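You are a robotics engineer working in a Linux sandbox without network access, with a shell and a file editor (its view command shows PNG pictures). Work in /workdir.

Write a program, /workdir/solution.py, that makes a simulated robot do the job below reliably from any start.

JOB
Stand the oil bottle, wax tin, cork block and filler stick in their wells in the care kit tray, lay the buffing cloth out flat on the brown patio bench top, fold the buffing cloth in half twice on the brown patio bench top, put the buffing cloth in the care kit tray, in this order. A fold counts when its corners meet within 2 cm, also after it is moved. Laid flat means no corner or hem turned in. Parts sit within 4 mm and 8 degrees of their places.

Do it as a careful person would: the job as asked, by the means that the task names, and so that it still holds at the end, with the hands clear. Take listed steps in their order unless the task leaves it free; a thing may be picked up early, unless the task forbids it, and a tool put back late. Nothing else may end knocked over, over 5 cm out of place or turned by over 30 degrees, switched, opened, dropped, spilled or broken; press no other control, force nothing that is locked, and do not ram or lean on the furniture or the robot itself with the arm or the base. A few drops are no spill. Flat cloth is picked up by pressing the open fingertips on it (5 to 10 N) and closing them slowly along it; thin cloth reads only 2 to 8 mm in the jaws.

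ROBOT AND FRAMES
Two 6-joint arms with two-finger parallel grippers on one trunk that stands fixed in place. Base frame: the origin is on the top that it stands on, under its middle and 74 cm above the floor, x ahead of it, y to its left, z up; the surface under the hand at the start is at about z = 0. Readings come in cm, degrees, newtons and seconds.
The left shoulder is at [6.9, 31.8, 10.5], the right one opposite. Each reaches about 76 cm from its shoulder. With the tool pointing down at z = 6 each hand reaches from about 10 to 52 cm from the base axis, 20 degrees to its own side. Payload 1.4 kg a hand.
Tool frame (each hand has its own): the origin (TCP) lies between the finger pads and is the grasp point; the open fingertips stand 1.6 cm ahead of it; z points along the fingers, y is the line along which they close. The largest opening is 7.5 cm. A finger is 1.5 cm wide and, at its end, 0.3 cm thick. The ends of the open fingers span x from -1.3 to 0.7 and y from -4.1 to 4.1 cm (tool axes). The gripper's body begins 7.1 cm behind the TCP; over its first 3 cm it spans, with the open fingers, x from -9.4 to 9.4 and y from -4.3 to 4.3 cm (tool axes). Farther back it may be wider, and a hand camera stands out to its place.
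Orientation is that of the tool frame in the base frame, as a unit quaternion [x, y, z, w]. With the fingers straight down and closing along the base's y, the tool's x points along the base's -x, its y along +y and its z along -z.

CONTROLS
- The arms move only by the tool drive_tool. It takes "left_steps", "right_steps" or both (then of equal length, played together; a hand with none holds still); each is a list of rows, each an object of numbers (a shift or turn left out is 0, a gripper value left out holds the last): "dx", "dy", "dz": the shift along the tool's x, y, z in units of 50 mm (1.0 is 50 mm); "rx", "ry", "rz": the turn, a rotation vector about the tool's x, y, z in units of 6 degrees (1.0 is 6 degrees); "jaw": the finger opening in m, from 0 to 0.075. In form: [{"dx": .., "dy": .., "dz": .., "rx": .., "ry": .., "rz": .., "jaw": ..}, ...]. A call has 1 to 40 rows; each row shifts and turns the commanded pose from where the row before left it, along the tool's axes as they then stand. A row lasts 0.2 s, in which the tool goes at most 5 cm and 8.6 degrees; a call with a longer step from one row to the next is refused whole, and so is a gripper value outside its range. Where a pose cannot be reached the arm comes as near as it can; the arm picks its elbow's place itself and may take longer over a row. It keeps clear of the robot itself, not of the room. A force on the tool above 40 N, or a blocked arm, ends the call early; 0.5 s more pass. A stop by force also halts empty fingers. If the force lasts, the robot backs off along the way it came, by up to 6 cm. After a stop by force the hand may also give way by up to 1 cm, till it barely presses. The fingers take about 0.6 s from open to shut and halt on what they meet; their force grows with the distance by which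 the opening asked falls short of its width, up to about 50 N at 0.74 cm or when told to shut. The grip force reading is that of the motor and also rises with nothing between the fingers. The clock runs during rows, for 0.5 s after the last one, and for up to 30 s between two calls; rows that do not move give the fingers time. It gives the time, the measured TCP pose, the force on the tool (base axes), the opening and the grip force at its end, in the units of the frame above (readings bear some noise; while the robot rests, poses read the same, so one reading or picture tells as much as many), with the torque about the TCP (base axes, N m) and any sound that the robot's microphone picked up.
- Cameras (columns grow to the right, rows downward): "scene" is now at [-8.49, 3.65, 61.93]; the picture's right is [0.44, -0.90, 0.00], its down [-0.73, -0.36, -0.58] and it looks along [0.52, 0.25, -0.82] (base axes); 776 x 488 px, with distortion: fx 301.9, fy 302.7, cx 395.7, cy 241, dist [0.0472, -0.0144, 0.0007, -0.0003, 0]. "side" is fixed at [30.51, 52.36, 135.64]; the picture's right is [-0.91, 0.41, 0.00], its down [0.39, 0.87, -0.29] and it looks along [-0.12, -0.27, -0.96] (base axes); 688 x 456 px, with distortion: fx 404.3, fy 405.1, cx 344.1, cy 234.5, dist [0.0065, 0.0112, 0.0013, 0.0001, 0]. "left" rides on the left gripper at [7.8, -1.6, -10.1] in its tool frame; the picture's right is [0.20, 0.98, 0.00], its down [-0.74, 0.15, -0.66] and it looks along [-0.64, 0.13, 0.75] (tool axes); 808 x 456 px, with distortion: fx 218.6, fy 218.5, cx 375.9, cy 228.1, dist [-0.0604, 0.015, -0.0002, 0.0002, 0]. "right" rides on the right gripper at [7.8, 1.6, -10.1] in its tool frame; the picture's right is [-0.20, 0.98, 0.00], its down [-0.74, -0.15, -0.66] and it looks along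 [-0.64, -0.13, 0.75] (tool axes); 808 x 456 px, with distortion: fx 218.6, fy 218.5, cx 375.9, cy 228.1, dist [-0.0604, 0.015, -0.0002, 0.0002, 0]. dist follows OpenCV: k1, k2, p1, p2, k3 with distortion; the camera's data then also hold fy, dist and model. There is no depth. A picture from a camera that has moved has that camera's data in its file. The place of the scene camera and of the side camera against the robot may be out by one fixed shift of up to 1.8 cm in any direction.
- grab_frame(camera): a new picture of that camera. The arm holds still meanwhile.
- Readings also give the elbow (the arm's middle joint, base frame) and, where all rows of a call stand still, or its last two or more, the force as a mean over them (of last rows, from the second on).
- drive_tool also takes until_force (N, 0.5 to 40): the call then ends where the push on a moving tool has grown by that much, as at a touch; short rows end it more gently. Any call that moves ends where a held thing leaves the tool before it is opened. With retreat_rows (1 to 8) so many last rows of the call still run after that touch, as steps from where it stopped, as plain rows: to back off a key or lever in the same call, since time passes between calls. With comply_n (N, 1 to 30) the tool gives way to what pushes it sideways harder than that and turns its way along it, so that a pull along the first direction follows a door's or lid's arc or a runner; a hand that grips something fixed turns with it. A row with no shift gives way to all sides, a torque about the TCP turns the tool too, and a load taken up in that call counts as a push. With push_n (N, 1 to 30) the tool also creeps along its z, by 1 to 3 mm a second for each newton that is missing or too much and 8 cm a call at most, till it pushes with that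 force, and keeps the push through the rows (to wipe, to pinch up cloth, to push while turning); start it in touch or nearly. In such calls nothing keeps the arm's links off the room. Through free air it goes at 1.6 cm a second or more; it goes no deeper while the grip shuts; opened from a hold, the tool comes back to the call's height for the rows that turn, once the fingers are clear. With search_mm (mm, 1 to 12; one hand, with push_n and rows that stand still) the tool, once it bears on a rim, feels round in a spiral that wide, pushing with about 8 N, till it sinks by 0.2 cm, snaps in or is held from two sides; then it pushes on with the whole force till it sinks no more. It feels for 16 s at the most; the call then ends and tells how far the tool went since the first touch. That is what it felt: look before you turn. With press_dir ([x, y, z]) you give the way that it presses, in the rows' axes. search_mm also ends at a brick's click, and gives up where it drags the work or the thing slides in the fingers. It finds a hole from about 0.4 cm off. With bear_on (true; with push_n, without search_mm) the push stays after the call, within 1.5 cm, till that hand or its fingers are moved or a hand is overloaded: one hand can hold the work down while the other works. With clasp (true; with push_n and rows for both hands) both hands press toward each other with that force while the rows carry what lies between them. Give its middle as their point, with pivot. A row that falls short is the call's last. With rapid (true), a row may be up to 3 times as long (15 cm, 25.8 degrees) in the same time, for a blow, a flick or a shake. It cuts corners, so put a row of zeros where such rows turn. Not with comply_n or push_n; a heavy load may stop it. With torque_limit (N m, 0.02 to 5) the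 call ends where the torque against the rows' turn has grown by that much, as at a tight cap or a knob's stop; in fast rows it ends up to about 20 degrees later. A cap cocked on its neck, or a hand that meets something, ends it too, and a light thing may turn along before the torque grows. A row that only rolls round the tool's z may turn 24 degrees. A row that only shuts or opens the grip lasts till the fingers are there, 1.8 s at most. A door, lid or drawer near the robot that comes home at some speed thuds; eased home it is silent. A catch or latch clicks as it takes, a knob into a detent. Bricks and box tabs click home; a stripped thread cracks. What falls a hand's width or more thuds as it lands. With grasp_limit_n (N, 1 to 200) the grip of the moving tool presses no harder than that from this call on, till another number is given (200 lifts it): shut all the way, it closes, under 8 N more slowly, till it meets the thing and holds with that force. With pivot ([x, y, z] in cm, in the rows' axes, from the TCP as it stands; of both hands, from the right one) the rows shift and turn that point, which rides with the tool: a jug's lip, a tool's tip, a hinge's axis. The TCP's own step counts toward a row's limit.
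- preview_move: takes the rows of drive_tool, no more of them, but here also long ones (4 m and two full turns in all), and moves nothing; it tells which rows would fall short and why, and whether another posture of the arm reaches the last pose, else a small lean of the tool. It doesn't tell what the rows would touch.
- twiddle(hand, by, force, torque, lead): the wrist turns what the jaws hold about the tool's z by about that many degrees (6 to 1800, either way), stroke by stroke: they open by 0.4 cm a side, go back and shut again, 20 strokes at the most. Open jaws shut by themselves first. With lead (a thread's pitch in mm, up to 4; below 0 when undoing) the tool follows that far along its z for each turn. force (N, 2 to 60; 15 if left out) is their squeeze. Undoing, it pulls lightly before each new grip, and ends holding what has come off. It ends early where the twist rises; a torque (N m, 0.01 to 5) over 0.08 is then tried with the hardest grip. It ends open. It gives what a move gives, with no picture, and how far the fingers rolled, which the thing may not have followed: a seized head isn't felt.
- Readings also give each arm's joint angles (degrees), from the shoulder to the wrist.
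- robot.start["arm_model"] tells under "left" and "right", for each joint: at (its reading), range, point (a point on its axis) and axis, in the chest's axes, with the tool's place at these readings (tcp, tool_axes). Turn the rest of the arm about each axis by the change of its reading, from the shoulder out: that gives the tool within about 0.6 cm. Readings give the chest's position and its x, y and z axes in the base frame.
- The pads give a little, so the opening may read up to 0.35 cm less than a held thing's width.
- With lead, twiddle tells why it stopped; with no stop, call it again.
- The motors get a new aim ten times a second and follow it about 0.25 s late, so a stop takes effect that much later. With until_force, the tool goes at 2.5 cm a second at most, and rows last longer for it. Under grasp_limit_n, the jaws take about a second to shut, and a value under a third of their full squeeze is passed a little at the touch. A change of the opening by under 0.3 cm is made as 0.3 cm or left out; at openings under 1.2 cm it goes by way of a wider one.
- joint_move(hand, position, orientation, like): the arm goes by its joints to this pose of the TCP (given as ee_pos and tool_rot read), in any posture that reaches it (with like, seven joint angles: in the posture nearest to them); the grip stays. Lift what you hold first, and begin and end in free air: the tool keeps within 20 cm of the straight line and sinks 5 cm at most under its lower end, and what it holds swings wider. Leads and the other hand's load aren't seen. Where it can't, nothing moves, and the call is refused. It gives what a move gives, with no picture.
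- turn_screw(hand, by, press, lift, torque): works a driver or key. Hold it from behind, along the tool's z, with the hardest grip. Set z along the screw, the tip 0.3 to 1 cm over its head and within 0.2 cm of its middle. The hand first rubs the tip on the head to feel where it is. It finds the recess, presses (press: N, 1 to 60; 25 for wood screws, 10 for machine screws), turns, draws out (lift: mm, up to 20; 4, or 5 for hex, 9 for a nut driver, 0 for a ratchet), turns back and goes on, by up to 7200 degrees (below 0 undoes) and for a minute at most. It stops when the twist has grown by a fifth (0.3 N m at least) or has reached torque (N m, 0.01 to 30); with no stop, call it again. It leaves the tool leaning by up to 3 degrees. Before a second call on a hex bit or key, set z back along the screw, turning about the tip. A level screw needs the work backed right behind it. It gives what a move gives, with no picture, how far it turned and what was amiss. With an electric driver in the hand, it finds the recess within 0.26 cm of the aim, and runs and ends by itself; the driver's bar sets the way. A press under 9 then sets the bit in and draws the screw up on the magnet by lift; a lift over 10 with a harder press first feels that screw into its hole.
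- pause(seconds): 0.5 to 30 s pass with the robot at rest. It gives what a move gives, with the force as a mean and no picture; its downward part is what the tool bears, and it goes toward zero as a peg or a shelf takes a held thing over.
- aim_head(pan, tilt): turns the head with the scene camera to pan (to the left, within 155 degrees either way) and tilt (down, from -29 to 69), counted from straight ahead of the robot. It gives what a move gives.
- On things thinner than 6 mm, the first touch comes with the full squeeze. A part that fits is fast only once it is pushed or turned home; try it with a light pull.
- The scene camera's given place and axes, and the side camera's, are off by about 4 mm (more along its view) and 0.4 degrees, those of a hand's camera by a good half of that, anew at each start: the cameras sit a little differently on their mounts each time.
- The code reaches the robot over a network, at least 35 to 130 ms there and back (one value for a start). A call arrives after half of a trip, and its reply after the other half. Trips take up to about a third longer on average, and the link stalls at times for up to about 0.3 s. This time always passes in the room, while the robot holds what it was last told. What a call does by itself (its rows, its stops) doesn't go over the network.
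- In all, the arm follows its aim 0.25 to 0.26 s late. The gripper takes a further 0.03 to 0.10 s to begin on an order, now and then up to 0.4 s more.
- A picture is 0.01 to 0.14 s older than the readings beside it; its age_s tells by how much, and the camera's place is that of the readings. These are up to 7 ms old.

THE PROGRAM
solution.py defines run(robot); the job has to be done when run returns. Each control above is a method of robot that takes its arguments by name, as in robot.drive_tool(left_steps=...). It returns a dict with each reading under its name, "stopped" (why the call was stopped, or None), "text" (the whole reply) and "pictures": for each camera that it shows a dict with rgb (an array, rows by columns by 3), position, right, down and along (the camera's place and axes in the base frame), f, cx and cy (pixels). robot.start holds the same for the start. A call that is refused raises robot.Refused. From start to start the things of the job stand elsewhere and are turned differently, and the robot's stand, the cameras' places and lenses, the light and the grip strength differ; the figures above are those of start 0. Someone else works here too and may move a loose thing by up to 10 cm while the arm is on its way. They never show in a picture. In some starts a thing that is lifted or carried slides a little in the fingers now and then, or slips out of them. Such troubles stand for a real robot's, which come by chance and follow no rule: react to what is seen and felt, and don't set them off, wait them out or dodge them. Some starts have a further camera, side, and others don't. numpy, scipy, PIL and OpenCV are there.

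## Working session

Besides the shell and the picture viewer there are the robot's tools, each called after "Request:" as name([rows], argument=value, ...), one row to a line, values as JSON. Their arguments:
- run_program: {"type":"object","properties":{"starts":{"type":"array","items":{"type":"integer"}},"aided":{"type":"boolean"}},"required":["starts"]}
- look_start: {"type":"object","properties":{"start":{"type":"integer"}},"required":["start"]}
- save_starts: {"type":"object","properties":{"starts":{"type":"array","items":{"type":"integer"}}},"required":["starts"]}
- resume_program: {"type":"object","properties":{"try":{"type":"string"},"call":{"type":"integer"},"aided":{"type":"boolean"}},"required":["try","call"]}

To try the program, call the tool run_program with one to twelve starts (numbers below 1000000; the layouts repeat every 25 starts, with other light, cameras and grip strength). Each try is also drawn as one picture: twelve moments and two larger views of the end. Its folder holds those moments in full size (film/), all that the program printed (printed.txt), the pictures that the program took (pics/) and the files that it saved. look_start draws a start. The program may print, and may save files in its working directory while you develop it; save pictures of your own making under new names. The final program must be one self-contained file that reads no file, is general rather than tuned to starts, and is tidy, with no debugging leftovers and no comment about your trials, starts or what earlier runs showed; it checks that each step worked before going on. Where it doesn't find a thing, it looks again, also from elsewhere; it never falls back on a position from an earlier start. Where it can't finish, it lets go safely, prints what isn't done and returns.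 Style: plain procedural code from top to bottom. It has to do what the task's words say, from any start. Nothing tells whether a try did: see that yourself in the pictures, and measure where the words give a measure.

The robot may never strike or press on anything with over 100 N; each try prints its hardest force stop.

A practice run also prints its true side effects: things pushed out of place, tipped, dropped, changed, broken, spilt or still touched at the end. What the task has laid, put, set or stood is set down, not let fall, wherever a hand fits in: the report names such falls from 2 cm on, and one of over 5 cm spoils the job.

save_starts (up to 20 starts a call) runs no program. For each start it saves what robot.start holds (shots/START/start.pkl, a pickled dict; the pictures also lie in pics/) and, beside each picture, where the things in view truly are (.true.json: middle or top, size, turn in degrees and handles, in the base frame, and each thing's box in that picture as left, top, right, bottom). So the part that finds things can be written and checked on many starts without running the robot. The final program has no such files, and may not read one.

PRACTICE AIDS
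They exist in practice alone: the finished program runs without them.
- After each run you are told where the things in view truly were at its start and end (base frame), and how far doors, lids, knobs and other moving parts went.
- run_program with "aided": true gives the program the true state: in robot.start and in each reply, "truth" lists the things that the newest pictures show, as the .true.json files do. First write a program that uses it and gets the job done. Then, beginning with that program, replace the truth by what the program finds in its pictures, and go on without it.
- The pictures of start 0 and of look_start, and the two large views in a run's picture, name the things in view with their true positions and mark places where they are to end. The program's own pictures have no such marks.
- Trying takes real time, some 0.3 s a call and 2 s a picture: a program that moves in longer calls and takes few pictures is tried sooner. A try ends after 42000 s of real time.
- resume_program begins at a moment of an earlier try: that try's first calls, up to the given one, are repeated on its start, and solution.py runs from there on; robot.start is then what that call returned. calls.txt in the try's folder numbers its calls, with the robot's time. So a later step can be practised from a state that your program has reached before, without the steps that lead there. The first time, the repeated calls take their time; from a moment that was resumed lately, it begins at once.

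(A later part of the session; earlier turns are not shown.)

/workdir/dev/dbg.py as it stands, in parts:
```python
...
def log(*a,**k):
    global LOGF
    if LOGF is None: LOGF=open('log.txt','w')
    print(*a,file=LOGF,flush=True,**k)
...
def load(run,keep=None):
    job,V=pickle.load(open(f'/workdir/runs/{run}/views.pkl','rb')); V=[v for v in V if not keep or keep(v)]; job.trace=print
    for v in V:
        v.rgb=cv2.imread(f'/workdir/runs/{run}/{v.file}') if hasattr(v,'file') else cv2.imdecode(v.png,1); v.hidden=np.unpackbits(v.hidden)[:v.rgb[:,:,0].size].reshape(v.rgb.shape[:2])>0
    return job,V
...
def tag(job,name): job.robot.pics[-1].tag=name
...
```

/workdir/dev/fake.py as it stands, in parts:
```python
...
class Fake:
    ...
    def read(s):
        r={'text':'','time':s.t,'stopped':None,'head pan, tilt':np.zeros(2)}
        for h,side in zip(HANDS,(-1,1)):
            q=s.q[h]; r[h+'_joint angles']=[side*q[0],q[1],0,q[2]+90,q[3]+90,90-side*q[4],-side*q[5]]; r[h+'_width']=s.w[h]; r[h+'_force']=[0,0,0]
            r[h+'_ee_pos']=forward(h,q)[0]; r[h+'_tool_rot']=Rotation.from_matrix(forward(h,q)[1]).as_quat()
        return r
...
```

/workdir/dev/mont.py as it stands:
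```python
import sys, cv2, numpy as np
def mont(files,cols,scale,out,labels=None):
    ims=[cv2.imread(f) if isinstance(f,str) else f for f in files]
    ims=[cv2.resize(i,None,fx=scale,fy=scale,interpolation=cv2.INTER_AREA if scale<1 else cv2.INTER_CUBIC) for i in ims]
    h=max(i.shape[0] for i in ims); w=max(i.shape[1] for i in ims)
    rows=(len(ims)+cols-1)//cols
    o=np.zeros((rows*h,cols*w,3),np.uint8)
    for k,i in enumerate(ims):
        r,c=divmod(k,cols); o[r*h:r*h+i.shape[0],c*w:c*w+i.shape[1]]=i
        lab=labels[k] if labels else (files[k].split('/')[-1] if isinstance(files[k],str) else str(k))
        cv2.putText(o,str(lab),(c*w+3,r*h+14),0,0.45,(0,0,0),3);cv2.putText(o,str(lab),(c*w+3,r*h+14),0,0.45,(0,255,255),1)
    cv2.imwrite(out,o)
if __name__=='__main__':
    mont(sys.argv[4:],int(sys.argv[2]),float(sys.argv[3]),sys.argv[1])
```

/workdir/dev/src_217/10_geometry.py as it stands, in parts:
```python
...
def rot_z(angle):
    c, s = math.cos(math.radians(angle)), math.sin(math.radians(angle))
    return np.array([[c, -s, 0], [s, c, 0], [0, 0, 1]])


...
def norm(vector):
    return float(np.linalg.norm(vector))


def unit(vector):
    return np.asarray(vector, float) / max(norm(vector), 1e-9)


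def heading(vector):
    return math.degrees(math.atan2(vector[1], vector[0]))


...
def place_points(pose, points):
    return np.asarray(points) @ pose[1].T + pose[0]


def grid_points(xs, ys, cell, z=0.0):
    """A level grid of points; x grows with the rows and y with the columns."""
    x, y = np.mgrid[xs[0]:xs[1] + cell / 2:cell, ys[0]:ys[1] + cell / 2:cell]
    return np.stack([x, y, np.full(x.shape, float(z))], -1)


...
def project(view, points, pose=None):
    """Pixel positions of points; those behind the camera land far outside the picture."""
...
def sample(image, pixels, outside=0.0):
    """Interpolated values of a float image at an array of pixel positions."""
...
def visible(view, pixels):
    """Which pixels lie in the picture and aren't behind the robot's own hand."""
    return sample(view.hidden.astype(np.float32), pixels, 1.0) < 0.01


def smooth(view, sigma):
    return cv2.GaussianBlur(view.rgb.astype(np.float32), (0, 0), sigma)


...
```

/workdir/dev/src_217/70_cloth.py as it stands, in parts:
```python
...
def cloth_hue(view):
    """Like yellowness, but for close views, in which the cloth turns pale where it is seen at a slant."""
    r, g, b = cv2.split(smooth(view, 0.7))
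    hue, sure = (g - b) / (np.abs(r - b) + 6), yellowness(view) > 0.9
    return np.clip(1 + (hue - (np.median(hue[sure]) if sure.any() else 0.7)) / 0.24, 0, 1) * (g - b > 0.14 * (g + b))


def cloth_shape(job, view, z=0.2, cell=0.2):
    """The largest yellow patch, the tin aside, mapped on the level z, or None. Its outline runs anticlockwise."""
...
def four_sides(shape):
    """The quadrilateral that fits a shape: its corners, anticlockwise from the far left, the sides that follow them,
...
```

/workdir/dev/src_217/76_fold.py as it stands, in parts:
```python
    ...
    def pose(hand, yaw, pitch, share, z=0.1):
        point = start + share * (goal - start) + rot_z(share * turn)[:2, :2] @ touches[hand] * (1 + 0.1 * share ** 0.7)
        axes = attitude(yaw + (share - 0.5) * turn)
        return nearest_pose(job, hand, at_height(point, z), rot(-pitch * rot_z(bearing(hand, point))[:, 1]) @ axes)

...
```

```bash
cd /workdir/dev; grep -n "^@\|  tip\|  tent\|  centre\|^   C\|  pull" ../runs/217_start210/log.txt | sed -n 14,200p | cut -c1-190 | grep -v "pull" | head -120
```

```text
352:  tip [ 18. -34.   0.] 0.36
355:  tip [ 53. -37.   0.] 0.28
358:  tip [56. -1.  0.] 0.24
359:@6 flat call 559 t 1066 open 0.96 cover 1.01 sides [35.4 35.  34.4 35.6] gaps [0.8 0.1 2.  0.5] shear -0.8
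360:   C [[17.1, -33.1, 3.1], [17.9, -0.6, 0.2], [53.1, -3.6, 0.1], [49.2, -37.7, 0.4]]
362:@7 turned call 567 t 1092 open 0.87 cover 0.92 sides [36.4 36.  35.9 28. ] gaps [0.2 2.1 0.3 2. ] shear -1.8 pairs [25.  32.6 34.9 35.  44.6 45. ] w [0.0, 0.0]
363:   C [[35.1, -42.1, 3.1], [10.6, -20.8, 0.2], [36.7, 2.4, 0.1], [55.1, -27.4, 0.2]]
365:@8 turned call 575 t 1117 open 0.76 cover 0.80 sides [35.8 37.5 29.2 24.5] gaps [0.3 2.6 0.2 0.1] shear -5.5 pairs [25.1 28.  34.2 35.4 40.3 45.5] w [0.0, 0.0]
366:   C [[46.5, -38.8, 3.0], [18.7, -36.5, 0.2], [21.0, -1.2, 0.1], [52.5, -14.6, 0.2]]
374:@9 flat call 596 t 1168 open 0.95 cover 1.02 sides [35.5 35.3 35.7 34.9] gaps [0.6 0.5 1.2 1.7] shear -0.8
375:   C [[50.8, -31.1, 3.4], [19.5, -32.6, 0.1], [19.2, 0.4, 0.1], [54.0, 0.1, 0.2]]
377:  tip [20.  0.  0.] 0.13
379:  tip [ 20. -35.   0.] 0.01
381:  tip [ 56. -35.   0.] 0.24
384:  tip [56. -0.  0.] 0.22
385:@10 flat call 627 t 1224 open 0.94 cover 1.01 sides [35.8 35.  34.8 34.6] gaps [0.7 0.6 1.3 0.2] shear -1.8
386:   C [[52.9, -34.3, 2.8], [20.3, -33.5, 0.3], [20.3, -0.4, 0.1], [55.3, -1.6, 0.1]]
392:@11 flat call 637 t 1248 open 0.96 cover 1.02 sides [35.9 35.8 35.1 34.2] gaps [0.8 0.5 1.6 0.1] shear -1.2
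393:   C [[52.9, -34.3, 2.9], [20.2, -34.3, 0.4], [20.8, -0.2, 0.1], [55.9, -1.5, 0.1]]
399:@12 flat call 647 t 1272 open 0.96 cover 1.03 sides [35.9 35.8 35.3 34.6] gaps [0.7 0.5 1.3 0.1] shear -0.7
400:   C [[53.0, -34.0, 3.0], [20.1, -34.4, 0.4], [21.3, 0.1, 0.1], [56.4, -1.3, 0.2]]
403:  centre left 16.7 18.4 -0.2
404:  centre right 11.4 20.2 -2.4
405:@13 centred call 654 t 1280 open 0.96 pairs [33.  33.  34.5 35.1 46.6 49.1] w [4.4, 4.4]
406:   C [[53.0, -34.0, 3.0], [20.1, -34.4, 0.4], [21.3, 0.1, 0.1], [56.4, -1.3, 0.2]]
410:  tent [[13.3, 12.9], [13.9, 12.8]]
411:@14 tent call 665 t 1300 open 0.72 pairs [24.4 25.6 33.1 34.9 41.  43.2] w [0.24, 0.2]
412:   C [[48.7, -34.3, 3.1], [24.5, -34.7, 0.4], [26.6, 0.1, 0.1], [52.2, -1.5, 0.1]]
413:@15 hang call 669 t 1308 open 0.12 pairs [ 1.   4.5 32.2 32.4 33.7 34. ] w [0.24, 0.2]
414:   C [[68.9, -32.2, 7.1], [66.4, -33.7, 3.7], [67.5, -0.1, 5.4], [67.6, 0.2, 6.4]]
415:@16 fold call 674 t 1324 open 0.5 cover 0.54 sides [18.5 35.9 17.9 35.8] gaps [0.4 0.4 0.2 0.3] pairs [ 0.3  4.4 32.4 32.7 34.4 34.7] w [3.96, 4.0]
416:   C [[39.6, -34.5, 3.5], [42.5, -36.8, 1.2], [43.1, -2.1, 0.5], [43.0, -2.4, 0.6]]
418:@17 fold call 682 t 1354 open 0.49 cover 0.52 sides [36.2 17.9 35.1 17.2] gaps [0.2 0.9 0.6 0.4] pairs [ 0.4  4.1 32.4 32.8 33.8 34.2] w [0.0, 0.0]
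419:   C [[26.9, -25.8, 3.5], [25.7, -29.0, 1.2], [59.5, -24.1, 0.5], [59.1, -24.1, 0.6]]
421:@18 fold call 690 t 1381 open 0.5 cover 0.52 sides [36.1 17.7 35.4 17.6] gaps [0.2 0.5 0.5 0.4] pairs [ 0.3  4.1 32.8 33.1 34.4 34.7] w [0.0, 0.0]
422:   C [[24.9, -23.5, 3.4], [22.8, -26.2, 1.2], [57.3, -29.7, 0.5], [57.0, -29.6, 0.6]]
457:@19 fold call 753 t 1468 open 0.25 cover 0.28 sides [19.8 18.2 16.6 18.4] gaps [1.4 0.4 0.3 0.3] pairs [0.3 5.1 5.1 6.9 8.1 8.3] w [7.52, 1.4]
458:   C [[52.9, -25.8, 0.5], [46.1, -25.2, 1.6], [52.2, -30.8, 0.7], [51.9, -30.8, 0.7]]
460:@20 stow call 755 t 1470 open 0.25 cover 0.27 sides [19.6 18.  16.7 18. ] gaps [1.3 0.4 0.2 0.4] pairs [0.3 5.1 5.1 6.9 8.1 8.3] w [7.52, 1.4]
461:   C [[52.9, -25.8, 0.5], [46.1, -25.2, 1.6], [52.2, -30.8, 0.7], [51.9, -30.8, 0.7]]
465:@21 stow call 763 t 1492 open 0.25 cover 0.26 sides [18.3 16.1 18.  18.6] gaps [0.2 0.3 0.5 0.6] pairs [0.2 5.  5.1 7.1 7.7 7.8] w [7.52, 7.48]
466:   C [[26.8, -31.7, 0.5], [25.1, -24.9, 1.7], [21.8, -31.9, 0.7], [21.7, -31.7, 0.8]]
473:@22 flat call 772 t 1510 open 0.25 cover 0.27
474:   C [[26.8, -31.7, 0.5], [25.1, -24.9, 1.7], [21.8, -31.9, 0.7], [21.7, -31.7, 0.8]]
483:@23 flat call 793 t 1562 open 0.27 cover 0.30
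484:   C [[47.0, -23.0, 0.6], [36.7, -3.5, 1.5], [32.2, -6.0, 0.7], [46.9, -22.8, 0.1]]
494:@24 flat call 819 t 1616 open 0.42 cover 0.44
495:   C [[19.4, -31.5, 0.1], [38.0, -8.9, 0.4], [18.4, 1.3, 0.1], [21.2, -29.6, 0.1]]
504:@25 flat call 840 t 1666 open 0.73 cover 0.79
505:   C [[46.6, -29.6, 1.8], [48.6, -3.8, 0.2], [29.0, 4.0, 0.7], [21.3, -27.8, 1.6]]
514:@26 flat call 860 t 1715 open 0.93 cover 0.99 sides [33.6 36.1 35.5 34.7] gaps [1.1 0.3 1.7 1.4] shear -0.3
515:   C [[52.7, -32.0, 0.1], [49.7, -0.5, 1.2], [15.9, -2.0, 0.4], [19.7, -35.3, 0.8]]
517:  tip [19. -2.  0.] 0.15
519:  tip [ 20. -38.   0.] 0.81
521:@27 turned call 884 t 1770 open 0.95 cover 1.01 sides [35.6 34.8 35.7 34.9] gaps [2.3 1.5 0.2 1.5] shear -1.1 pairs [31.1 32.6 33.2 33.6 45.7 46.5] w [0.0, 0.0]
522:   C [[56.8, -16.2, 0.1], [29.3, 1.2, 1.2], [12.5, -27.4, 0.4], [42.0, -43.5, 0.8]]
531:@28 flat call 906 t 1824 open 0.96 cover 1.01 sides [34.7 35.7 36.  34.3] gaps [1.6 1.2 0.5 1.2] shear -0.1
532:   C [[51.7, -2.1, 0.1], [19.1, -0.5, 1.3], [17.7, -34.6, 0.1], [51.6, -33.3, 0.9]]
534:  tip [19. -0.  0.] 0.68
536:  tip [19. -0.  0.] 0.42
538:  tip [ 19. -36.   0.] 0.24
541:  tip [ 55. -35.   0.] 0.43
543:  tip [54. -1.  0.] 0.22
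544:@29 flat call 945 t 1891 open 0.96 cover 1.01 sides [34.6 35.1 35.8 34.5] gaps [1.1 0.5 0.5 0.6] shear -0.1
545:   C [[52.4, -1.1, 0.1], [19.0, 0.2, 1.0], [18.2, -33.9, 0.1], [52.8, -33.5, 0.9]]
548:  centre left 16.8 18.1 -0.3
549:  centre right 16.0 19.5 -0.2
550:@30 centred call 952 t 1899 open 0.96 pairs [32.4 33.4 34.1 34.6 47.4 47.7] w [4.48, 4.4]
551:   C [[52.4, -1.1, 0.1], [19.0, 0.2, 1.0], [18.2, -33.9, 0.1], [52.8, -33.5, 0.9]]
555:  tent [[13.1, 13.5], [14.0, 13.0]]
556:@31 tent call 963 t 1919 open 0.73 pairs [24.9 25.9 32.1 34.7 41.3 42.5] w [0.24, 0.2]
557:   C [[48.2, -2.1, 0.1], [23.4, 0.3, 1.0], [22.4, -34.4, 0.1], [48.3, -34.2, 1.0]]
558:@32 hang call 967 t 1928 open 0.13 pairs [ 2.   4.6 32.4 33.  33.3 33.6] w [0.24, 0.2]
559:   C [[67.4, -1.5, 7.7], [63.8, -0.7, 5.0], [65.7, -34.2, 3.6], [67.0, -33.8, 5.0]]
560:@33 fold call 972 t 1943 open 0.51 cover 0.54 sides [18.2 35.9 18.4 35.5] gaps [0.5 0.6 0.3 0.7] pairs [ 1.5  2.7 32.1 32.9 34.3 35. ] w [4.04, 4.0]
561:   C [[41.5, -4.0, 0.3], [43.2, -1.9, 0.1], [42.3, -36.9, 0.1], [41.6, -36.1, 1.1]]
563:@34 fold call 980 t 1972 open 0.49 cover 0.53 sides [37.2 18.1 35.3 17. ] gaps [0.8 0.4 0.5 0.5] pairs [ 1.5  2.8 31.8 32.5 34.  34.7] w [0.0, 0.0]
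564:   C [[57.6, -24.7, 0.3], [60.0, -26.1, 0.1], [25.5, -29.7, 0.1], [26.1, -28.9, 1.2]]
599:@35 fold call 1044 t 2068 open 0.25 cover 0.28 sides [18.7 18.6 18.2 17.7] gaps [0.9 0.6 0.8 1.1] pairs [1.5 1.7 2.  2.8 2.8 3.2] w [7.52, 1.44]
600:   C [[52.7, -26.7, 0.3], [55.0, -28.2, 0.1], [54.7, -25.5, 1.8], [54.3, -26.4, 0.7]]
602:@36 stow call 1046 t 2070 open 0.25 cover 0.27 sides [18.3 18.5 18.2 17.5] gaps [0.7 0.6 0.8 1.2] pairs [1.5 1.7 2.  2.8 2.8 3.2] w [7.52, 1.44]
603:   C [[52.7, -26.7, 0.3], [55.0, -28.2, 0.1], [54.7, -25.5, 1.8], [54.3, -26.4, 0.7]]
607:@37 stow call 1054 t 2093 open 0.26 cover 0.27 sides [18.3 18.1 17.4 18.4] gaps [0.5 0.7 1.  0.9] pairs [1.4 1.7 1.8 2.5 2.6 2.9] w [7.52, 7.48]
608:   C [[30.3, -34.1, 0.3], [30.4, -37.0, 0.1], [32.1, -35.5, 1.4], [31.3, -35.6, 0.3]]
612:@38 stow call 1062 t 2111 open 0.25 cover 0.26 sides [18.1 17.8 17.5 17.8] gaps [0.5 0.6 0.5 0.3] pairs [1.3 1.7 1.7 2.4 2.5 3. ] w [7.52, 7.48]
613:   C [[22.6, -31.2, 0.3], [21.0, -33.7, 0.1], [23.0, -33.2, 1.5], [22.5, -32.9, 0.3]]
621:@39 sunder call 1080 t 2149 open 0.25 pairs [1.3 1.7 1.8 2.5 2.5 2.9] w [4.48, 7.48]
622:   C [[22.5, -31.2, 0.3], [21.0, -33.7, 0.1], [23.0, -33.3, 1.5], [22.5, -33.0, 0.3]]
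623:@40 sshut call 1085 t 2156 open 0.25 pairs [1.3 1.7 1.7 2.4 2.5 2.9] w [0.36, 7.48]
624:   C [[22.5, -31.3, 0.3], [21.0, -33.8, 0.1], [23.0, -33.3, 1.5], [22.5, -33.0, 0.3]]
625:@41 sin call 1092 t 2175 open 0.25 pairs [0.9 1.1 1.5 2.2 2.5 2.8] w [2.16, 7.48]
626:   C [[21.8, 9.9, 0.9], [19.9, 7.8, 0.7], [20.9, 7.7, 1.8], [21.0, 7.8, 0.9]]
628:@42 stow call 1094 t 2179 open 0.25 cover 0.26 sides [17.8 17.7 17.7 17.6] gaps [0.2 0.4 0.2 0.2] pairs [0.9 1.1 1.5 2.2 2.5 2.8] w [2.16, 7.48]
629:   C [[21.8, 9.9, 0.9], [19.9, 7.8, 0.7], [20.9, 7.7, 1.8], [21.0, 7.8, 0.9]]
```

```bash
cd /workdir/dev; python3 show.py 217_start210 tip,flat9,flat10,flat12,fold,flat28,flat29,flat3 6 0.85
```

```text
(no output)
```

View /workdir/dev/m1.png

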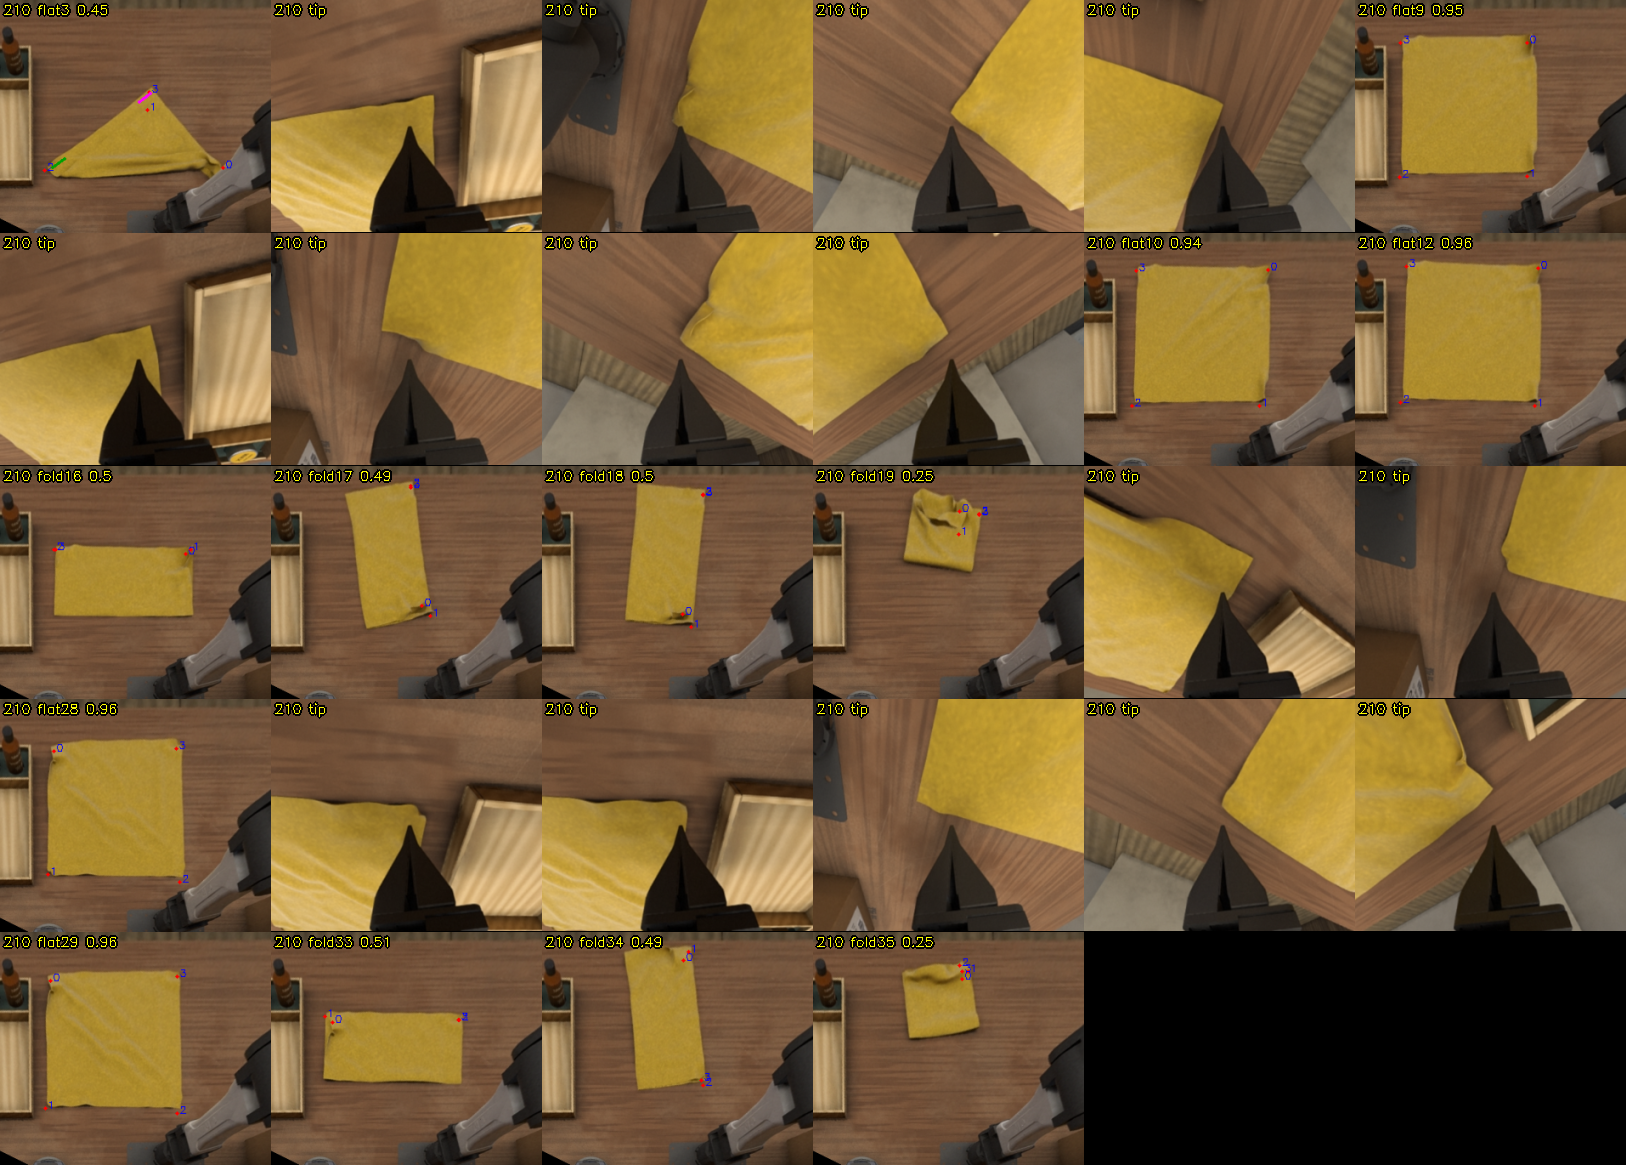

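```bash
cd /workdir/dev; cat > tp.py <<'E'
from dbg import *
from mont import mont
import glob,re
rows=[];ims=[]
for d in sorted(sum([glob.glob(f'/workdir/runs/{r}*') for r in sys.argv[1].split(',')],[])):
    run=d.split('/')[-1]; job,V=load(run,lambda v:v.tag=='tip' or v.tag.startswith('flat') and float(v.tag.split()[1])>.89); job.trace=lambda *a,**k:None
    for v in V:
        if v.cam=='scene': last=v; quad=None; continue
        if quad is None:
            S=cloth_shape(job,last); quad=four_sides(S); Q=np.c_[quad.corners,np.zeros(4)]
        k=np.argmin(np.linalg.norm(Q-v.pose[0],axis=1)); sides=[unit(Q[k]-Q[k-s]) for s in (1,3)]; out=unit(sum(sides))
        C=np.array(v.truth['buffing cloth']['own_corners']); C=C[[np.argmin(np.linalg.norm(C-q,axis=1)) for q in Q]]
        # ideal square: robust fit
        P=np.array([(1,1),(-1,1),(-1,-1),(1,-1)])*17.55
        def f(x): return ((P@np.array([[1,x[3]],[x[3],1]]))@rot_z(x[2])[:2,:2].T+x[:2]-C[:,:2]).ravel().tolist()+[x[3]*15]
        x=least_squares(f,[*C[:,:2].mean(0),heading(C[0]-C[1]),0],loss='cauchy',f_scale=.3).x; e=np.reshape(f(x)[:8],(4,2))[k]
        err=math.hypot(norm(e),C[k,2]-.1)
        patch=grid_points((-9,4),(-8,8),.1,.3); px=project(v,place_points((Q[k],rot_z(heading(out))),patch))
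        yellow=sample(cloth_hue(v),px)>.5; lab=ndimage.label(yellow)[0]; m=lab==np.bincount(lab.ravel(),yellow.ravel()).argmax(); dep=patch[m,0]
        top=dep[-10:].min(); missing=(0.01*np.sum(dep>top-1.25)-2.25)/3; lat=patch[m,1][-30:].mean()
        light=sample(np.log(smooth(v,1.0)[...,:2].sum(-1)+10),px); core_=ndimage.binary_erosion(m,iterations=2)&visible(v,px)
        l2=np.where(core_,light,np.median(light[core_])); hat=ndimage.black_tophat(l2,15)*core_
        rows.append((err,run[9:],k,C[k,2],missing,top,lat,np.sort(hat.ravel())[-20],(hat>.12).sum()*.01,v.call))
        ims.append(sample(v.rgb.astype(np.float32),px).astype(np.uint8)[::-1,::-1,::-1].copy())
o=np.argsort([-r[0] for r in rows])
for i in o: print('err %.1f %s k%d z %.1f | miss %.2f top %.1f lat %.1f hat %.2f area %.1f  call %d'%rows[i])
mont([ims[i] for i in o[:80]],10,1,'m1.png',['%.1f %s k%d z%.1f'%rows[i][:4] for i in o[:80]])
E
python3 tp.py 217 > tp.txt; wc -l tp.txt; head -70 tp.txt; awk '{print $8,$10,$12,$14,$16}' tp.txt | tail -n +71 | python3 -c "
import sys,numpy as np
A=np.loadtxt(sys.stdin); print(np.percentile(A,[0,5,50,95,100],axis=0).round(2))"
```

```text
116 tp.txt
err 5.6 209 k2 z 0.3 | miss 0.04 top -0.5 lat 0.3 hat 0.09 area 0.0  call 356
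err 5.4 216 k1 z 0.1 | miss 1.20 top 0.7 lat -2.2 hat 0.27 area 3.6  call 279
err 5.2 217 k1 z 0.1 | miss 0.14 top 2.1 lat -1.3 hat 0.55 area 14.9  call 467
err 5.0 218 k0 z 0.3 | miss 1.32 top 1.4 lat 0.9 hat 0.23 area 5.2  call 480
err 4.7 210 k2 z 3.1 | miss 0.36 top 0.8 lat 0.3 hat 0.34 area 4.9  call 535
err 4.0 212 k1 z 0.1 | miss 2.74 top 1.0 lat 0.2 hat 0.65 area 9.2  call 291
err 3.9 218 k3 z 0.1 | miss 0.21 top -0.9 lat -0.2 hat 0.15 area 0.9  call 470
err 3.8 218 k1 z 0.6 | miss 1.25 top 1.9 lat 3.2 hat 0.24 area 3.2  call 285
err 3.5 210 k3 z 2.8 | miss 0.24 top 0.1 lat 0.6 hat 0.31 area 6.2  call 614
err 3.1 210 k3 z 0.9 | miss 0.43 top -0.7 lat -0.3 hat 0.14 area 0.5  call 933
err 2.9 217 k2 z 0.6 | miss 0.15 top -0.9 lat 1.0 hat 0.14 area 0.7  call 301
err 2.5 213 k3 z 0.9 | miss -0.04 top 0.1 lat 0.1 hat 0.15 area 0.9  call 381
err 2.4 215 k1 z 0.1 | miss 0.74 top 1.0 lat 2.4 hat 0.21 area 1.1  call 594
err 2.1 210 k1 z 0.1 | miss 0.13 top -0.5 lat 0.4 hat 0.08 area 0.0  call 600
err 1.9 213 k0 z 1.9 | miss 0.54 top 0.8 lat 0.6 hat 0.46 area 2.7  call 391
err 1.9 210 k2 z 0.8 | miss 0.81 top -2.1 lat -0.0 hat 0.13 area 0.3  call 874
err 1.8 219 k1 z 0.1 | miss 0.04 top -0.3 lat 0.1 hat 0.08 area 0.0  call 470
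err 1.8 211 k2 z 0.7 | miss 0.05 top -0.7 lat -0.3 hat 0.15 area 1.1  call 817
err 1.8 213 k0 z 1.1 | miss 0.79 top -1.1 lat 0.3 hat 0.18 area 1.6  call 509
err 1.7 210 k1 z 0.4 | miss 0.15 top 0.5 lat 1.6 hat 0.21 area 1.2  call 864
err 1.7 219 k2 z 0.9 | miss -0.16 top -0.3 lat -0.0 hat 0.16 area 1.2  call 474
err 1.7 213 k1 z 1.4 | miss 0.69 top -1.1 lat 0.3 hat 0.12 area 0.2  call 433
err 1.6 210 k0 z 0.1 | miss 0.22 top -0.1 lat 0.6 hat 0.29 area 5.0  call 943
err 1.5 213 k1 z 1.0 | miss 0.85 top -1.1 lat 0.4 hat 0.15 area 0.4  call 551
err 1.5 218 k1 z 1.6 | miss 0.52 top -1.4 lat 0.6 hat 0.30 area 2.6  call 455
err 1.5 213 k1 z 1.3 | miss 0.69 top -0.7 lat 0.4 hat 0.19 area 1.6  call 441
err 1.3 218 k1 z 1.4 | miss 0.27 top 1.9 lat 1.3 hat 0.19 area 2.1  call 513
err 1.3 219 k3 z 1.2 | miss 0.21 top 0.8 lat 0.8 hat 0.19 area 3.1  call 849
err 1.2 210 k1 z 1.3 | miss 0.68 top -1.1 lat 0.3 hat 0.15 area 0.6  call 910
err 1.2 213 k2 z 1.1 | miss 0.62 top -1.0 lat -0.3 hat 0.16 area 0.6  call 362
err 1.1 210 k2 z 0.1 | miss 0.24 top -0.6 lat -0.3 hat 0.13 area 0.4  call 922
err 1.1 209 k1 z 0.1 | miss 0.19 top 2.1 lat 2.3 hat 0.12 area 0.2  call 352
err 1.1 213 k2 z 1.1 | miss 0.32 top -0.8 lat -0.3 hat 0.14 area 0.4  call 487
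err 1.0 217 k1 z 0.5 | miss 0.05 top -0.3 lat 0.3 hat 0.10 area 0.1  call 594
err 1.0 218 k1 z 0.1 | miss 1.08 top 0.4 lat 0.3 hat 0.18 area 0.9  call 429
err 1.0 217 k2 z 0.3 | miss 0.07 top 0.7 lat -1.1 hat 0.09 area 0.0  call 471
err 0.9 213 k1 z 1.0 | miss 0.44 top -0.5 lat 0.2 hat 0.18 area 1.4  call 559
err 0.9 210 k1 z 1.0 | miss 0.42 top -0.7 lat 0.3 hat 0.15 area 0.4  call 918
err 0.9 211 k0 z 1.0 | miss 0.08 top -0.6 lat 0.1 hat 0.15 area 1.4  call 467
err 0.9 214 k3 z 0.1 | miss 0.57 top -0.5 lat 0.5 hat 0.24 area 2.4  call 369
err 0.8 213 k3 z 0.9 | miss 0.44 top -0.6 lat -0.1 hat 0.15 area 0.6  call 574
err 0.8 213 k2 z 0.9 | miss 0.24 top -0.6 lat -0.7 hat 0.13 area 0.2  call 370
err 0.8 211 k0 z 0.9 | miss 0.19 top -1.2 lat 0.4 hat 0.21 area 2.6  call 839
err 0.7 214 k0 z 0.1 | miss 0.58 top -1.1 lat -0.0 hat 0.19 area 3.4  call 438
err 0.7 219 k3 z 0.1 | miss 0.01 top 1.4 lat 1.2 hat 0.43 area 0.7  call 484
err 0.7 212 k2 z 0.2 | miss 0.09 top -0.3 lat 0.0 hat 0.11 area 0.1  call 529
err 0.7 218 k2 z 0.1 | miss 0.07 top -0.7 lat -0.0 hat 0.15 area 0.8  call 459
err 0.6 213 k3 z 0.7 | miss -0.01 top 0.0 lat -0.2 hat 0.14 area 0.6  call 498
err 0.6 220 k0 z 0.6 | miss 0.09 top -0.2 lat 0.1 hat 0.17 area 1.8  call 259
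err 0.6 214 k1 z 0.7 | miss 0.11 top -0.2 lat 0.2 hat 0.07 area 0.0  call 412
err 0.6 213 k0 z 0.7 | miss 0.13 top -0.4 lat 0.5 hat 0.16 area 0.9  call 585
err 0.5 217 k3 z 0.1 | miss -0.01 top -0.1 lat -0.4 hat 0.14 area 0.5  call 609
err 0.5 217 k3 z 0.6 | miss 0.19 top 2.1 lat -0.6 hat 0.16 area 2.0  call 311
err 0.5 215 k0 z 0.5 | miss 0.11 top -0.3 lat 0.2 hat 0.17 area 2.0  call 281
err 0.4 218 k3 z 0.1 | miss 0.17 top -0.8 lat -0.1 hat 0.14 area 0.6  call 528
err 0.4 219 k0 z 0.4 | miss 0.10 top 0.1 lat -0.2 hat 0.23 area 4.2  call 495
err 0.4 217 k3 z 0.5 | miss 0.11 top -0.4 lat 0.2 hat 0.18 area 1.9  call 482
err 0.4 211 k2 z 0.5 | miss 0.09 top -0.5 lat -0.1 hat 0.13 area 0.5  call 445
err 0.4 219 k1 z 0.3 | miss 0.07 top 0.2 lat -0.0 hat 0.09 area 0.0  call 834
err 0.4 211 k1 z 0.1 | miss 0.44 top 0.6 lat 1.6 hat 0.30 area 2.9  call 813
err 0.4 210 k3 z 0.4 | miss 0.28 top -0.6 lat 0.1 hat 0.19 area 1.3  call 546
err 0.3 215 k2 z 0.2 | miss 0.16 top -0.3 lat 0.1 hat 0.11 area 0.1  call 641
err 0.3 220 k1 z 0.1 | miss 0.18 top 1.0 lat 1.5 hat 0.16 area 0.9  call 233
err 0.3 212 k0 z 0.1 | miss 0.05 top -0.7 lat 0.9 hat 0.20 area 2.2  call 551
err 0.3 217 k3 z 0.4 | miss 0.15 top -0.5 lat -0.4 hat 0.12 area 0.1  call 392
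err 0.3 217 k0 z 0.3 | miss 0.05 top -0.6 lat 0.6 hat 0.16 area 1.2  call 620
err 0.3 218 k2 z 0.2 | miss 0.09 top -0.8 lat 0.3 hat 0.12 area 0.2  call 517
err 0.3 217 k2 z 0.4 | miss 0.09 top -0.3 lat -0.2 hat 0.16 area 1.3  call 381
err 0.3 216 k3 z 0.4 | miss 0.03 top -0.2 lat -0.2 hat 0.13 area 0.4  call 337
err 0.3 220 k3 z 0.3 | miss 0.14 top -0.3 lat -0.3 hat 0.12 area 0.1  call 248ValueError: could not convert string to float: 'miss'

The above exception was the direct cause of the following exception:

Traceback (most recent call last):
  File "<string>", line 3, in <module>
    A=np.loadtxt(sys.stdin); print(np.percentile(A,[0,5,50,95,100],axis=0).round(2))
ValueError: could not convert string 'miss' to float64 at row 0, column 1.
```

View /workdir/dev/m1.png

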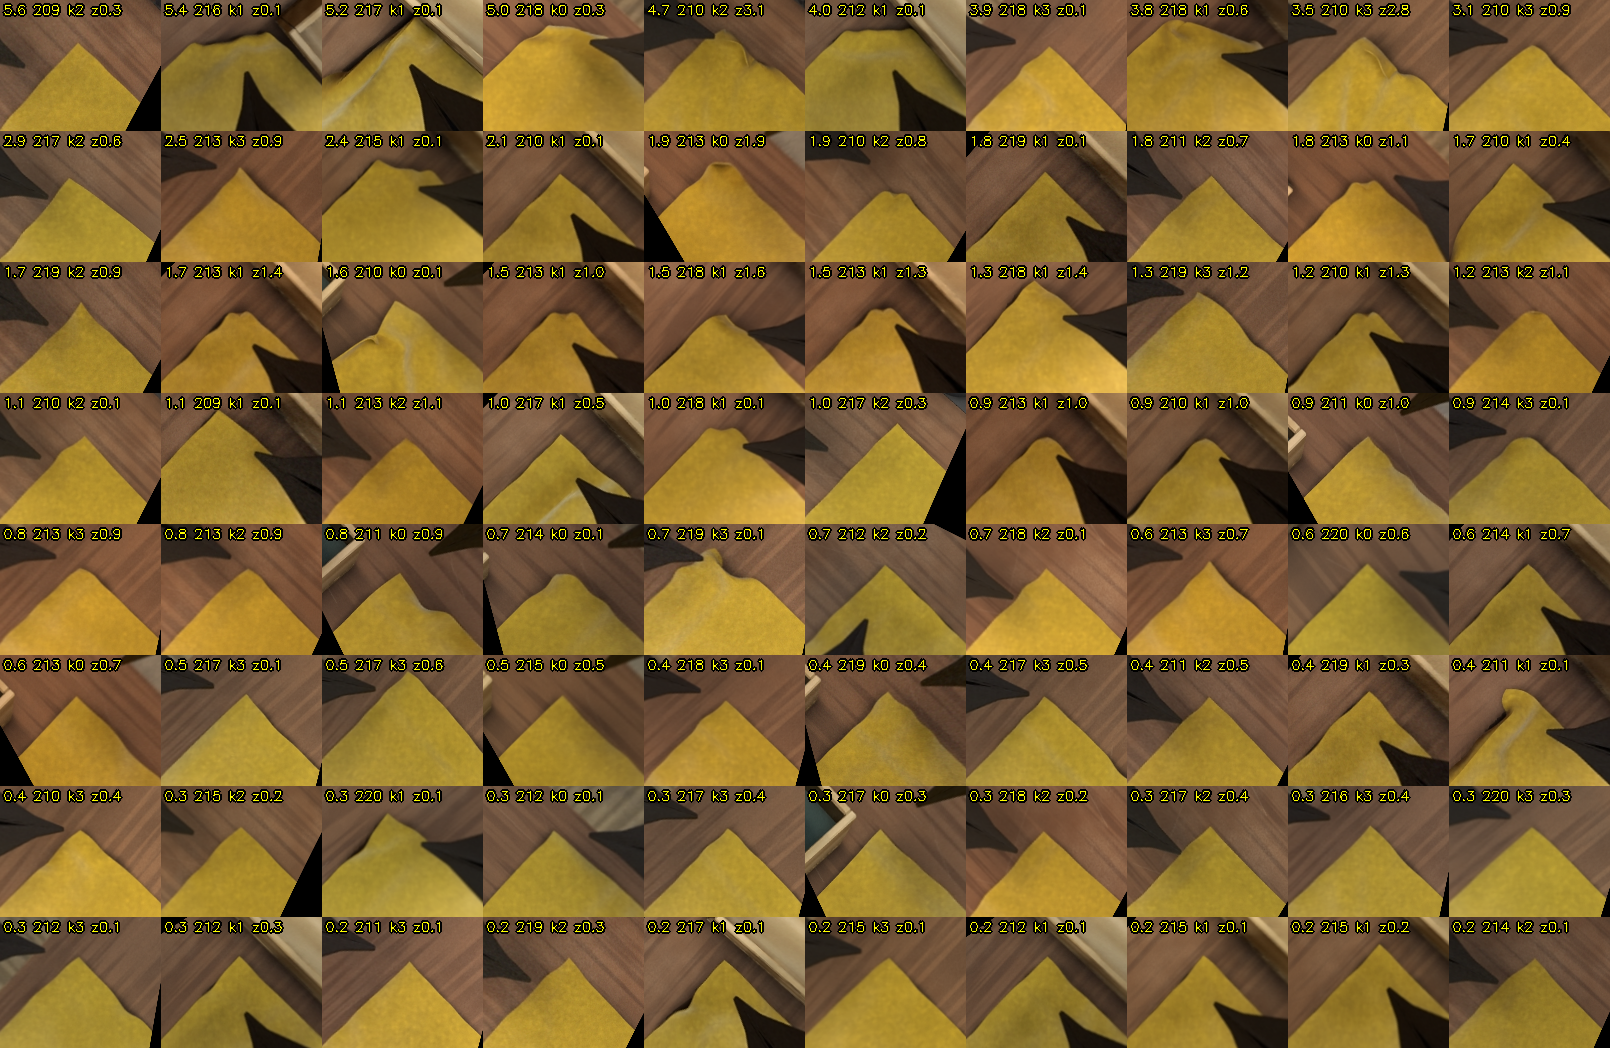

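```bash
cd /workdir/dev; python3 - <<'E'
s=open('tp.py').read()
s=s.replace("        rows.append(","""        l3=np.where(core_,light,0); crease=(ndimage.grey_closing(l3,7)-l3)*core_; hull=cv2.fillConvexPoly(np.zeros(m.shape,np.uint8),cv2.convexHull(np.argwhere(m)[:,::-1].astype(np.int32)),1)>0
        notch=(ndimage.distance_transform_edt(hull)*(~m&visible(v,px))).max()*.1; feats.append((np.sort(crease.ravel())[-15],(crease>.07).sum(),notch))
        rows.append(""").replace("rows=[];","rows=[];feats=[];").replace("call %d'%rows[i])","call %d'%rows[i],'| crease %.2f n %d notch %.1f'%feats[i])")
open('tp.py','w').write(s)
E
python3 tp.py 217 > tp.txt; echo BY CREASE; sort -k22,22nr tp.txt | head -22; echo BY NOTCH; sort -k26,26nr tp.txt | head -22
```

```text
BY CREASE
err 1.6 210 k0 z 0.1 | miss 0.22 top -0.1 lat 0.6 hat 0.29 area 5.0  call 943 | crease 0.26 n 102 notch 1.1
err 4.7 210 k2 z 3.1 | miss 0.36 top 0.8 lat 0.3 hat 0.34 area 4.9  call 535 | crease 0.11 n 35 notch 0.7
err 3.5 210 k3 z 2.8 | miss 0.24 top 0.1 lat 0.6 hat 0.31 area 6.2  call 614 | crease 0.10 n 50 notch 0.8
err 5.2 217 k1 z 0.1 | miss 0.14 top 2.1 lat -1.3 hat 0.55 area 14.9  call 467 | crease 0.10 n 105 notch 1.0
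err 3.8 218 k1 z 0.6 | miss 1.25 top 1.9 lat 3.2 hat 0.24 area 3.2  call 285 | crease 0.09 n 49 notch 0.2
err 1.5 218 k1 z 1.6 | miss 0.52 top -1.4 lat 0.6 hat 0.30 area 2.6  call 455 | crease 0.08 n 19 notch 0.2
err 1.9 213 k0 z 1.9 | miss 0.54 top 0.8 lat 0.6 hat 0.46 area 2.7  call 391 | crease 0.07 n 12 notch 0.3
err 5.0 218 k0 z 0.3 | miss 1.32 top 1.4 lat 0.9 hat 0.23 area 5.2  call 480 | crease 0.07 n 9 notch 0.2
err 0.2 219 k0 z 0.1 | miss 0.28 top -0.6 lat 0.1 hat 0.19 area 3.0  call 860 | crease 0.06 n 0 notch 0.2
err 0.2 219 k2 z 0.3 | miss 0.01 top -0.3 lat -0.5 hat 0.15 area 0.7  call 838 | crease 0.06 n 1 notch 0.2
err 0.4 211 k1 z 0.1 | miss 0.44 top 0.6 lat 1.6 hat 0.30 area 2.9  call 813 | crease 0.06 n 12 notch 1.7
err 0.4 219 k0 z 0.4 | miss 0.10 top 0.1 lat -0.2 hat 0.23 area 4.2  call 495 | crease 0.06 n 0 notch 0.4
err 0.4 219 k1 z 0.3 | miss 0.07 top 0.2 lat -0.0 hat 0.09 area 0.0  call 834 | crease 0.06 n 7 notch 0.4
err 0.9 211 k0 z 1.0 | miss 0.08 top -0.6 lat 0.1 hat 0.15 area 1.4  call 467 | crease 0.06 n 0 notch 0.4
err 1.1 209 k1 z 0.1 | miss 0.19 top 2.1 lat 2.3 hat 0.12 area 0.2  call 352 | crease 0.06 n 3 notch 0.1
err 1.7 219 k2 z 0.9 | miss -0.16 top -0.3 lat -0.0 hat 0.16 area 1.2  call 474 | crease 0.06 n 1 notch 0.4
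err 1.8 219 k1 z 0.1 | miss 0.04 top -0.3 lat 0.1 hat 0.08 area 0.0  call 470 | crease 0.06 n 3 notch 0.1
err 0.0 209 k0 z 0.1 | miss 0.17 top -0.7 lat 0.5 hat 0.15 area 0.5  call 446 | crease 0.05 n 2 notch 0.2
err 0.0 210 k2 z 0.1 | miss 0.01 top -1.2 lat -0.6 hat 0.22 area 1.6  call 604 | crease 0.05 n 0 notch 0.7
err 0.0 217 k0 z 0.1 | miss 0.14 top 0.0 lat -0.6 hat 0.16 area 1.9  call 322 | crease 0.05 n 0 notch 0.4
err 0.1 209 k0 z 0.1 | miss 0.11 top -1.4 lat 0.7 hat 0.33 area 3.5  call 378 | crease 0.05 n 0 notch 0.4
err 0.1 209 k1 z 0.2 | miss 0.06 top 0.1 lat 0.3 hat 0.08 area 0.0  call 420 | crease 0.05 n 0 notch 0.1
BY NOTCH
err 0.4 211 k1 z 0.1 | miss 0.44 top 0.6 lat 1.6 hat 0.30 area 2.9  call 813 | crease 0.06 n 12 notch 1.7
err 0.7 219 k3 z 0.1 | miss 0.01 top 1.4 lat 1.2 hat 0.43 area 0.7  call 484 | crease 0.05 n 6 notch 1.3
err 0.8 211 k0 z 0.9 | miss 0.19 top -1.2 lat 0.4 hat 0.21 area 2.6  call 839 | crease 0.05 n 0 notch 1.2
err 1.6 210 k0 z 0.1 | miss 0.22 top -0.1 lat 0.6 hat 0.29 area 5.0  call 943 | crease 0.26 n 102 notch 1.1
err 5.2 217 k1 z 0.1 | miss 0.14 top 2.1 lat -1.3 hat 0.55 area 14.9  call 467 | crease 0.10 n 105 notch 1.0
err 0.2 217 k1 z 0.1 | miss 0.12 top -0.5 lat 0.0 hat 0.08 area 0.0  call 297 | crease 0.05 n 0 notch 0.8
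err 3.5 210 k3 z 2.8 | miss 0.24 top 0.1 lat 0.6 hat 0.31 area 6.2  call 614 | crease 0.10 n 50 notch 0.8
err 0.0 210 k2 z 0.1 | miss 0.01 top -1.2 lat -0.6 hat 0.22 area 1.6  call 604 | crease 0.05 n 0 notch 0.7
err 4.7 210 k2 z 3.1 | miss 0.36 top 0.8 lat 0.3 hat 0.34 area 4.9  call 535 | crease 0.11 n 35 notch 0.7
err 0.3 220 k1 z 0.1 | miss 0.18 top 1.0 lat 1.5 hat 0.16 area 0.9  call 233 | crease 0.04 n 0 notch 0.6
err 2.4 215 k1 z 0.1 | miss 0.74 top 1.0 lat 2.4 hat 0.21 area 1.1  call 594 | crease 0.04 n 0 notch 0.5
err 5.4 216 k1 z 0.1 | miss 1.20 top 0.7 lat -2.2 hat 0.27 area 3.6  call 279 | crease 0.04 n 1 notch 0.5
err 0.0 217 k0 z 0.1 | miss 0.14 top 0.0 lat -0.6 hat 0.16 area 1.9  call 322 | crease 0.05 n 0 notch 0.4
err 0.1 209 k0 z 0.1 | miss 0.11 top -1.4 lat 0.7 hat 0.33 area 3.5  call 378 | crease 0.05 n 0 notch 0.4
err 0.1 217 k0 z 0.2 | miss 0.12 top -0.8 lat 0.3 hat 0.17 area 1.5  call 493 | crease 0.05 n 0 notch 0.4
err 0.2 210 k1 z 0.2 | miss 0.04 top 0.0 lat 0.1 hat 0.08 area 0.0  call 525 | crease 0.04 n 0 notch 0.4
err 0.2 212 k3 z 0.1 | miss 0.09 top -0.3 lat 0.0 hat 0.17 area 1.4  call 349 | crease 0.05 n 0 notch 0.4
err 0.2 216 k0 z 0.3 | miss 0.09 top -1.1 lat 0.7 hat 0.15 area 1.6  call 348 | crease 0.05 n 0 notch 0.4
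err 0.2 218 k0 z 0.1 | miss 0.27 top -1.1 lat 0.0 hat 0.21 area 3.8  call 539 | crease 0.05 n 0 notch 0.4
err 0.3 212 k3 z 0.1 | miss 0.12 top -0.2 lat 0.3 hat 0.10 area 0.0  call 540 | crease 0.04 n 0 notch 0.4
err 0.4 219 k0 z 0.4 | miss 0.10 top 0.1 lat -0.2 hat 0.23 area 4.2  call 495 | crease 0.06 n 0 notch 0.4
err 0.4 219 k1 z 0.3 | miss 0.07 top 0.2 lat -0.0 hat 0.09 area 0.0  call 834 | crease 0.06 n 7 notch 0.4
```

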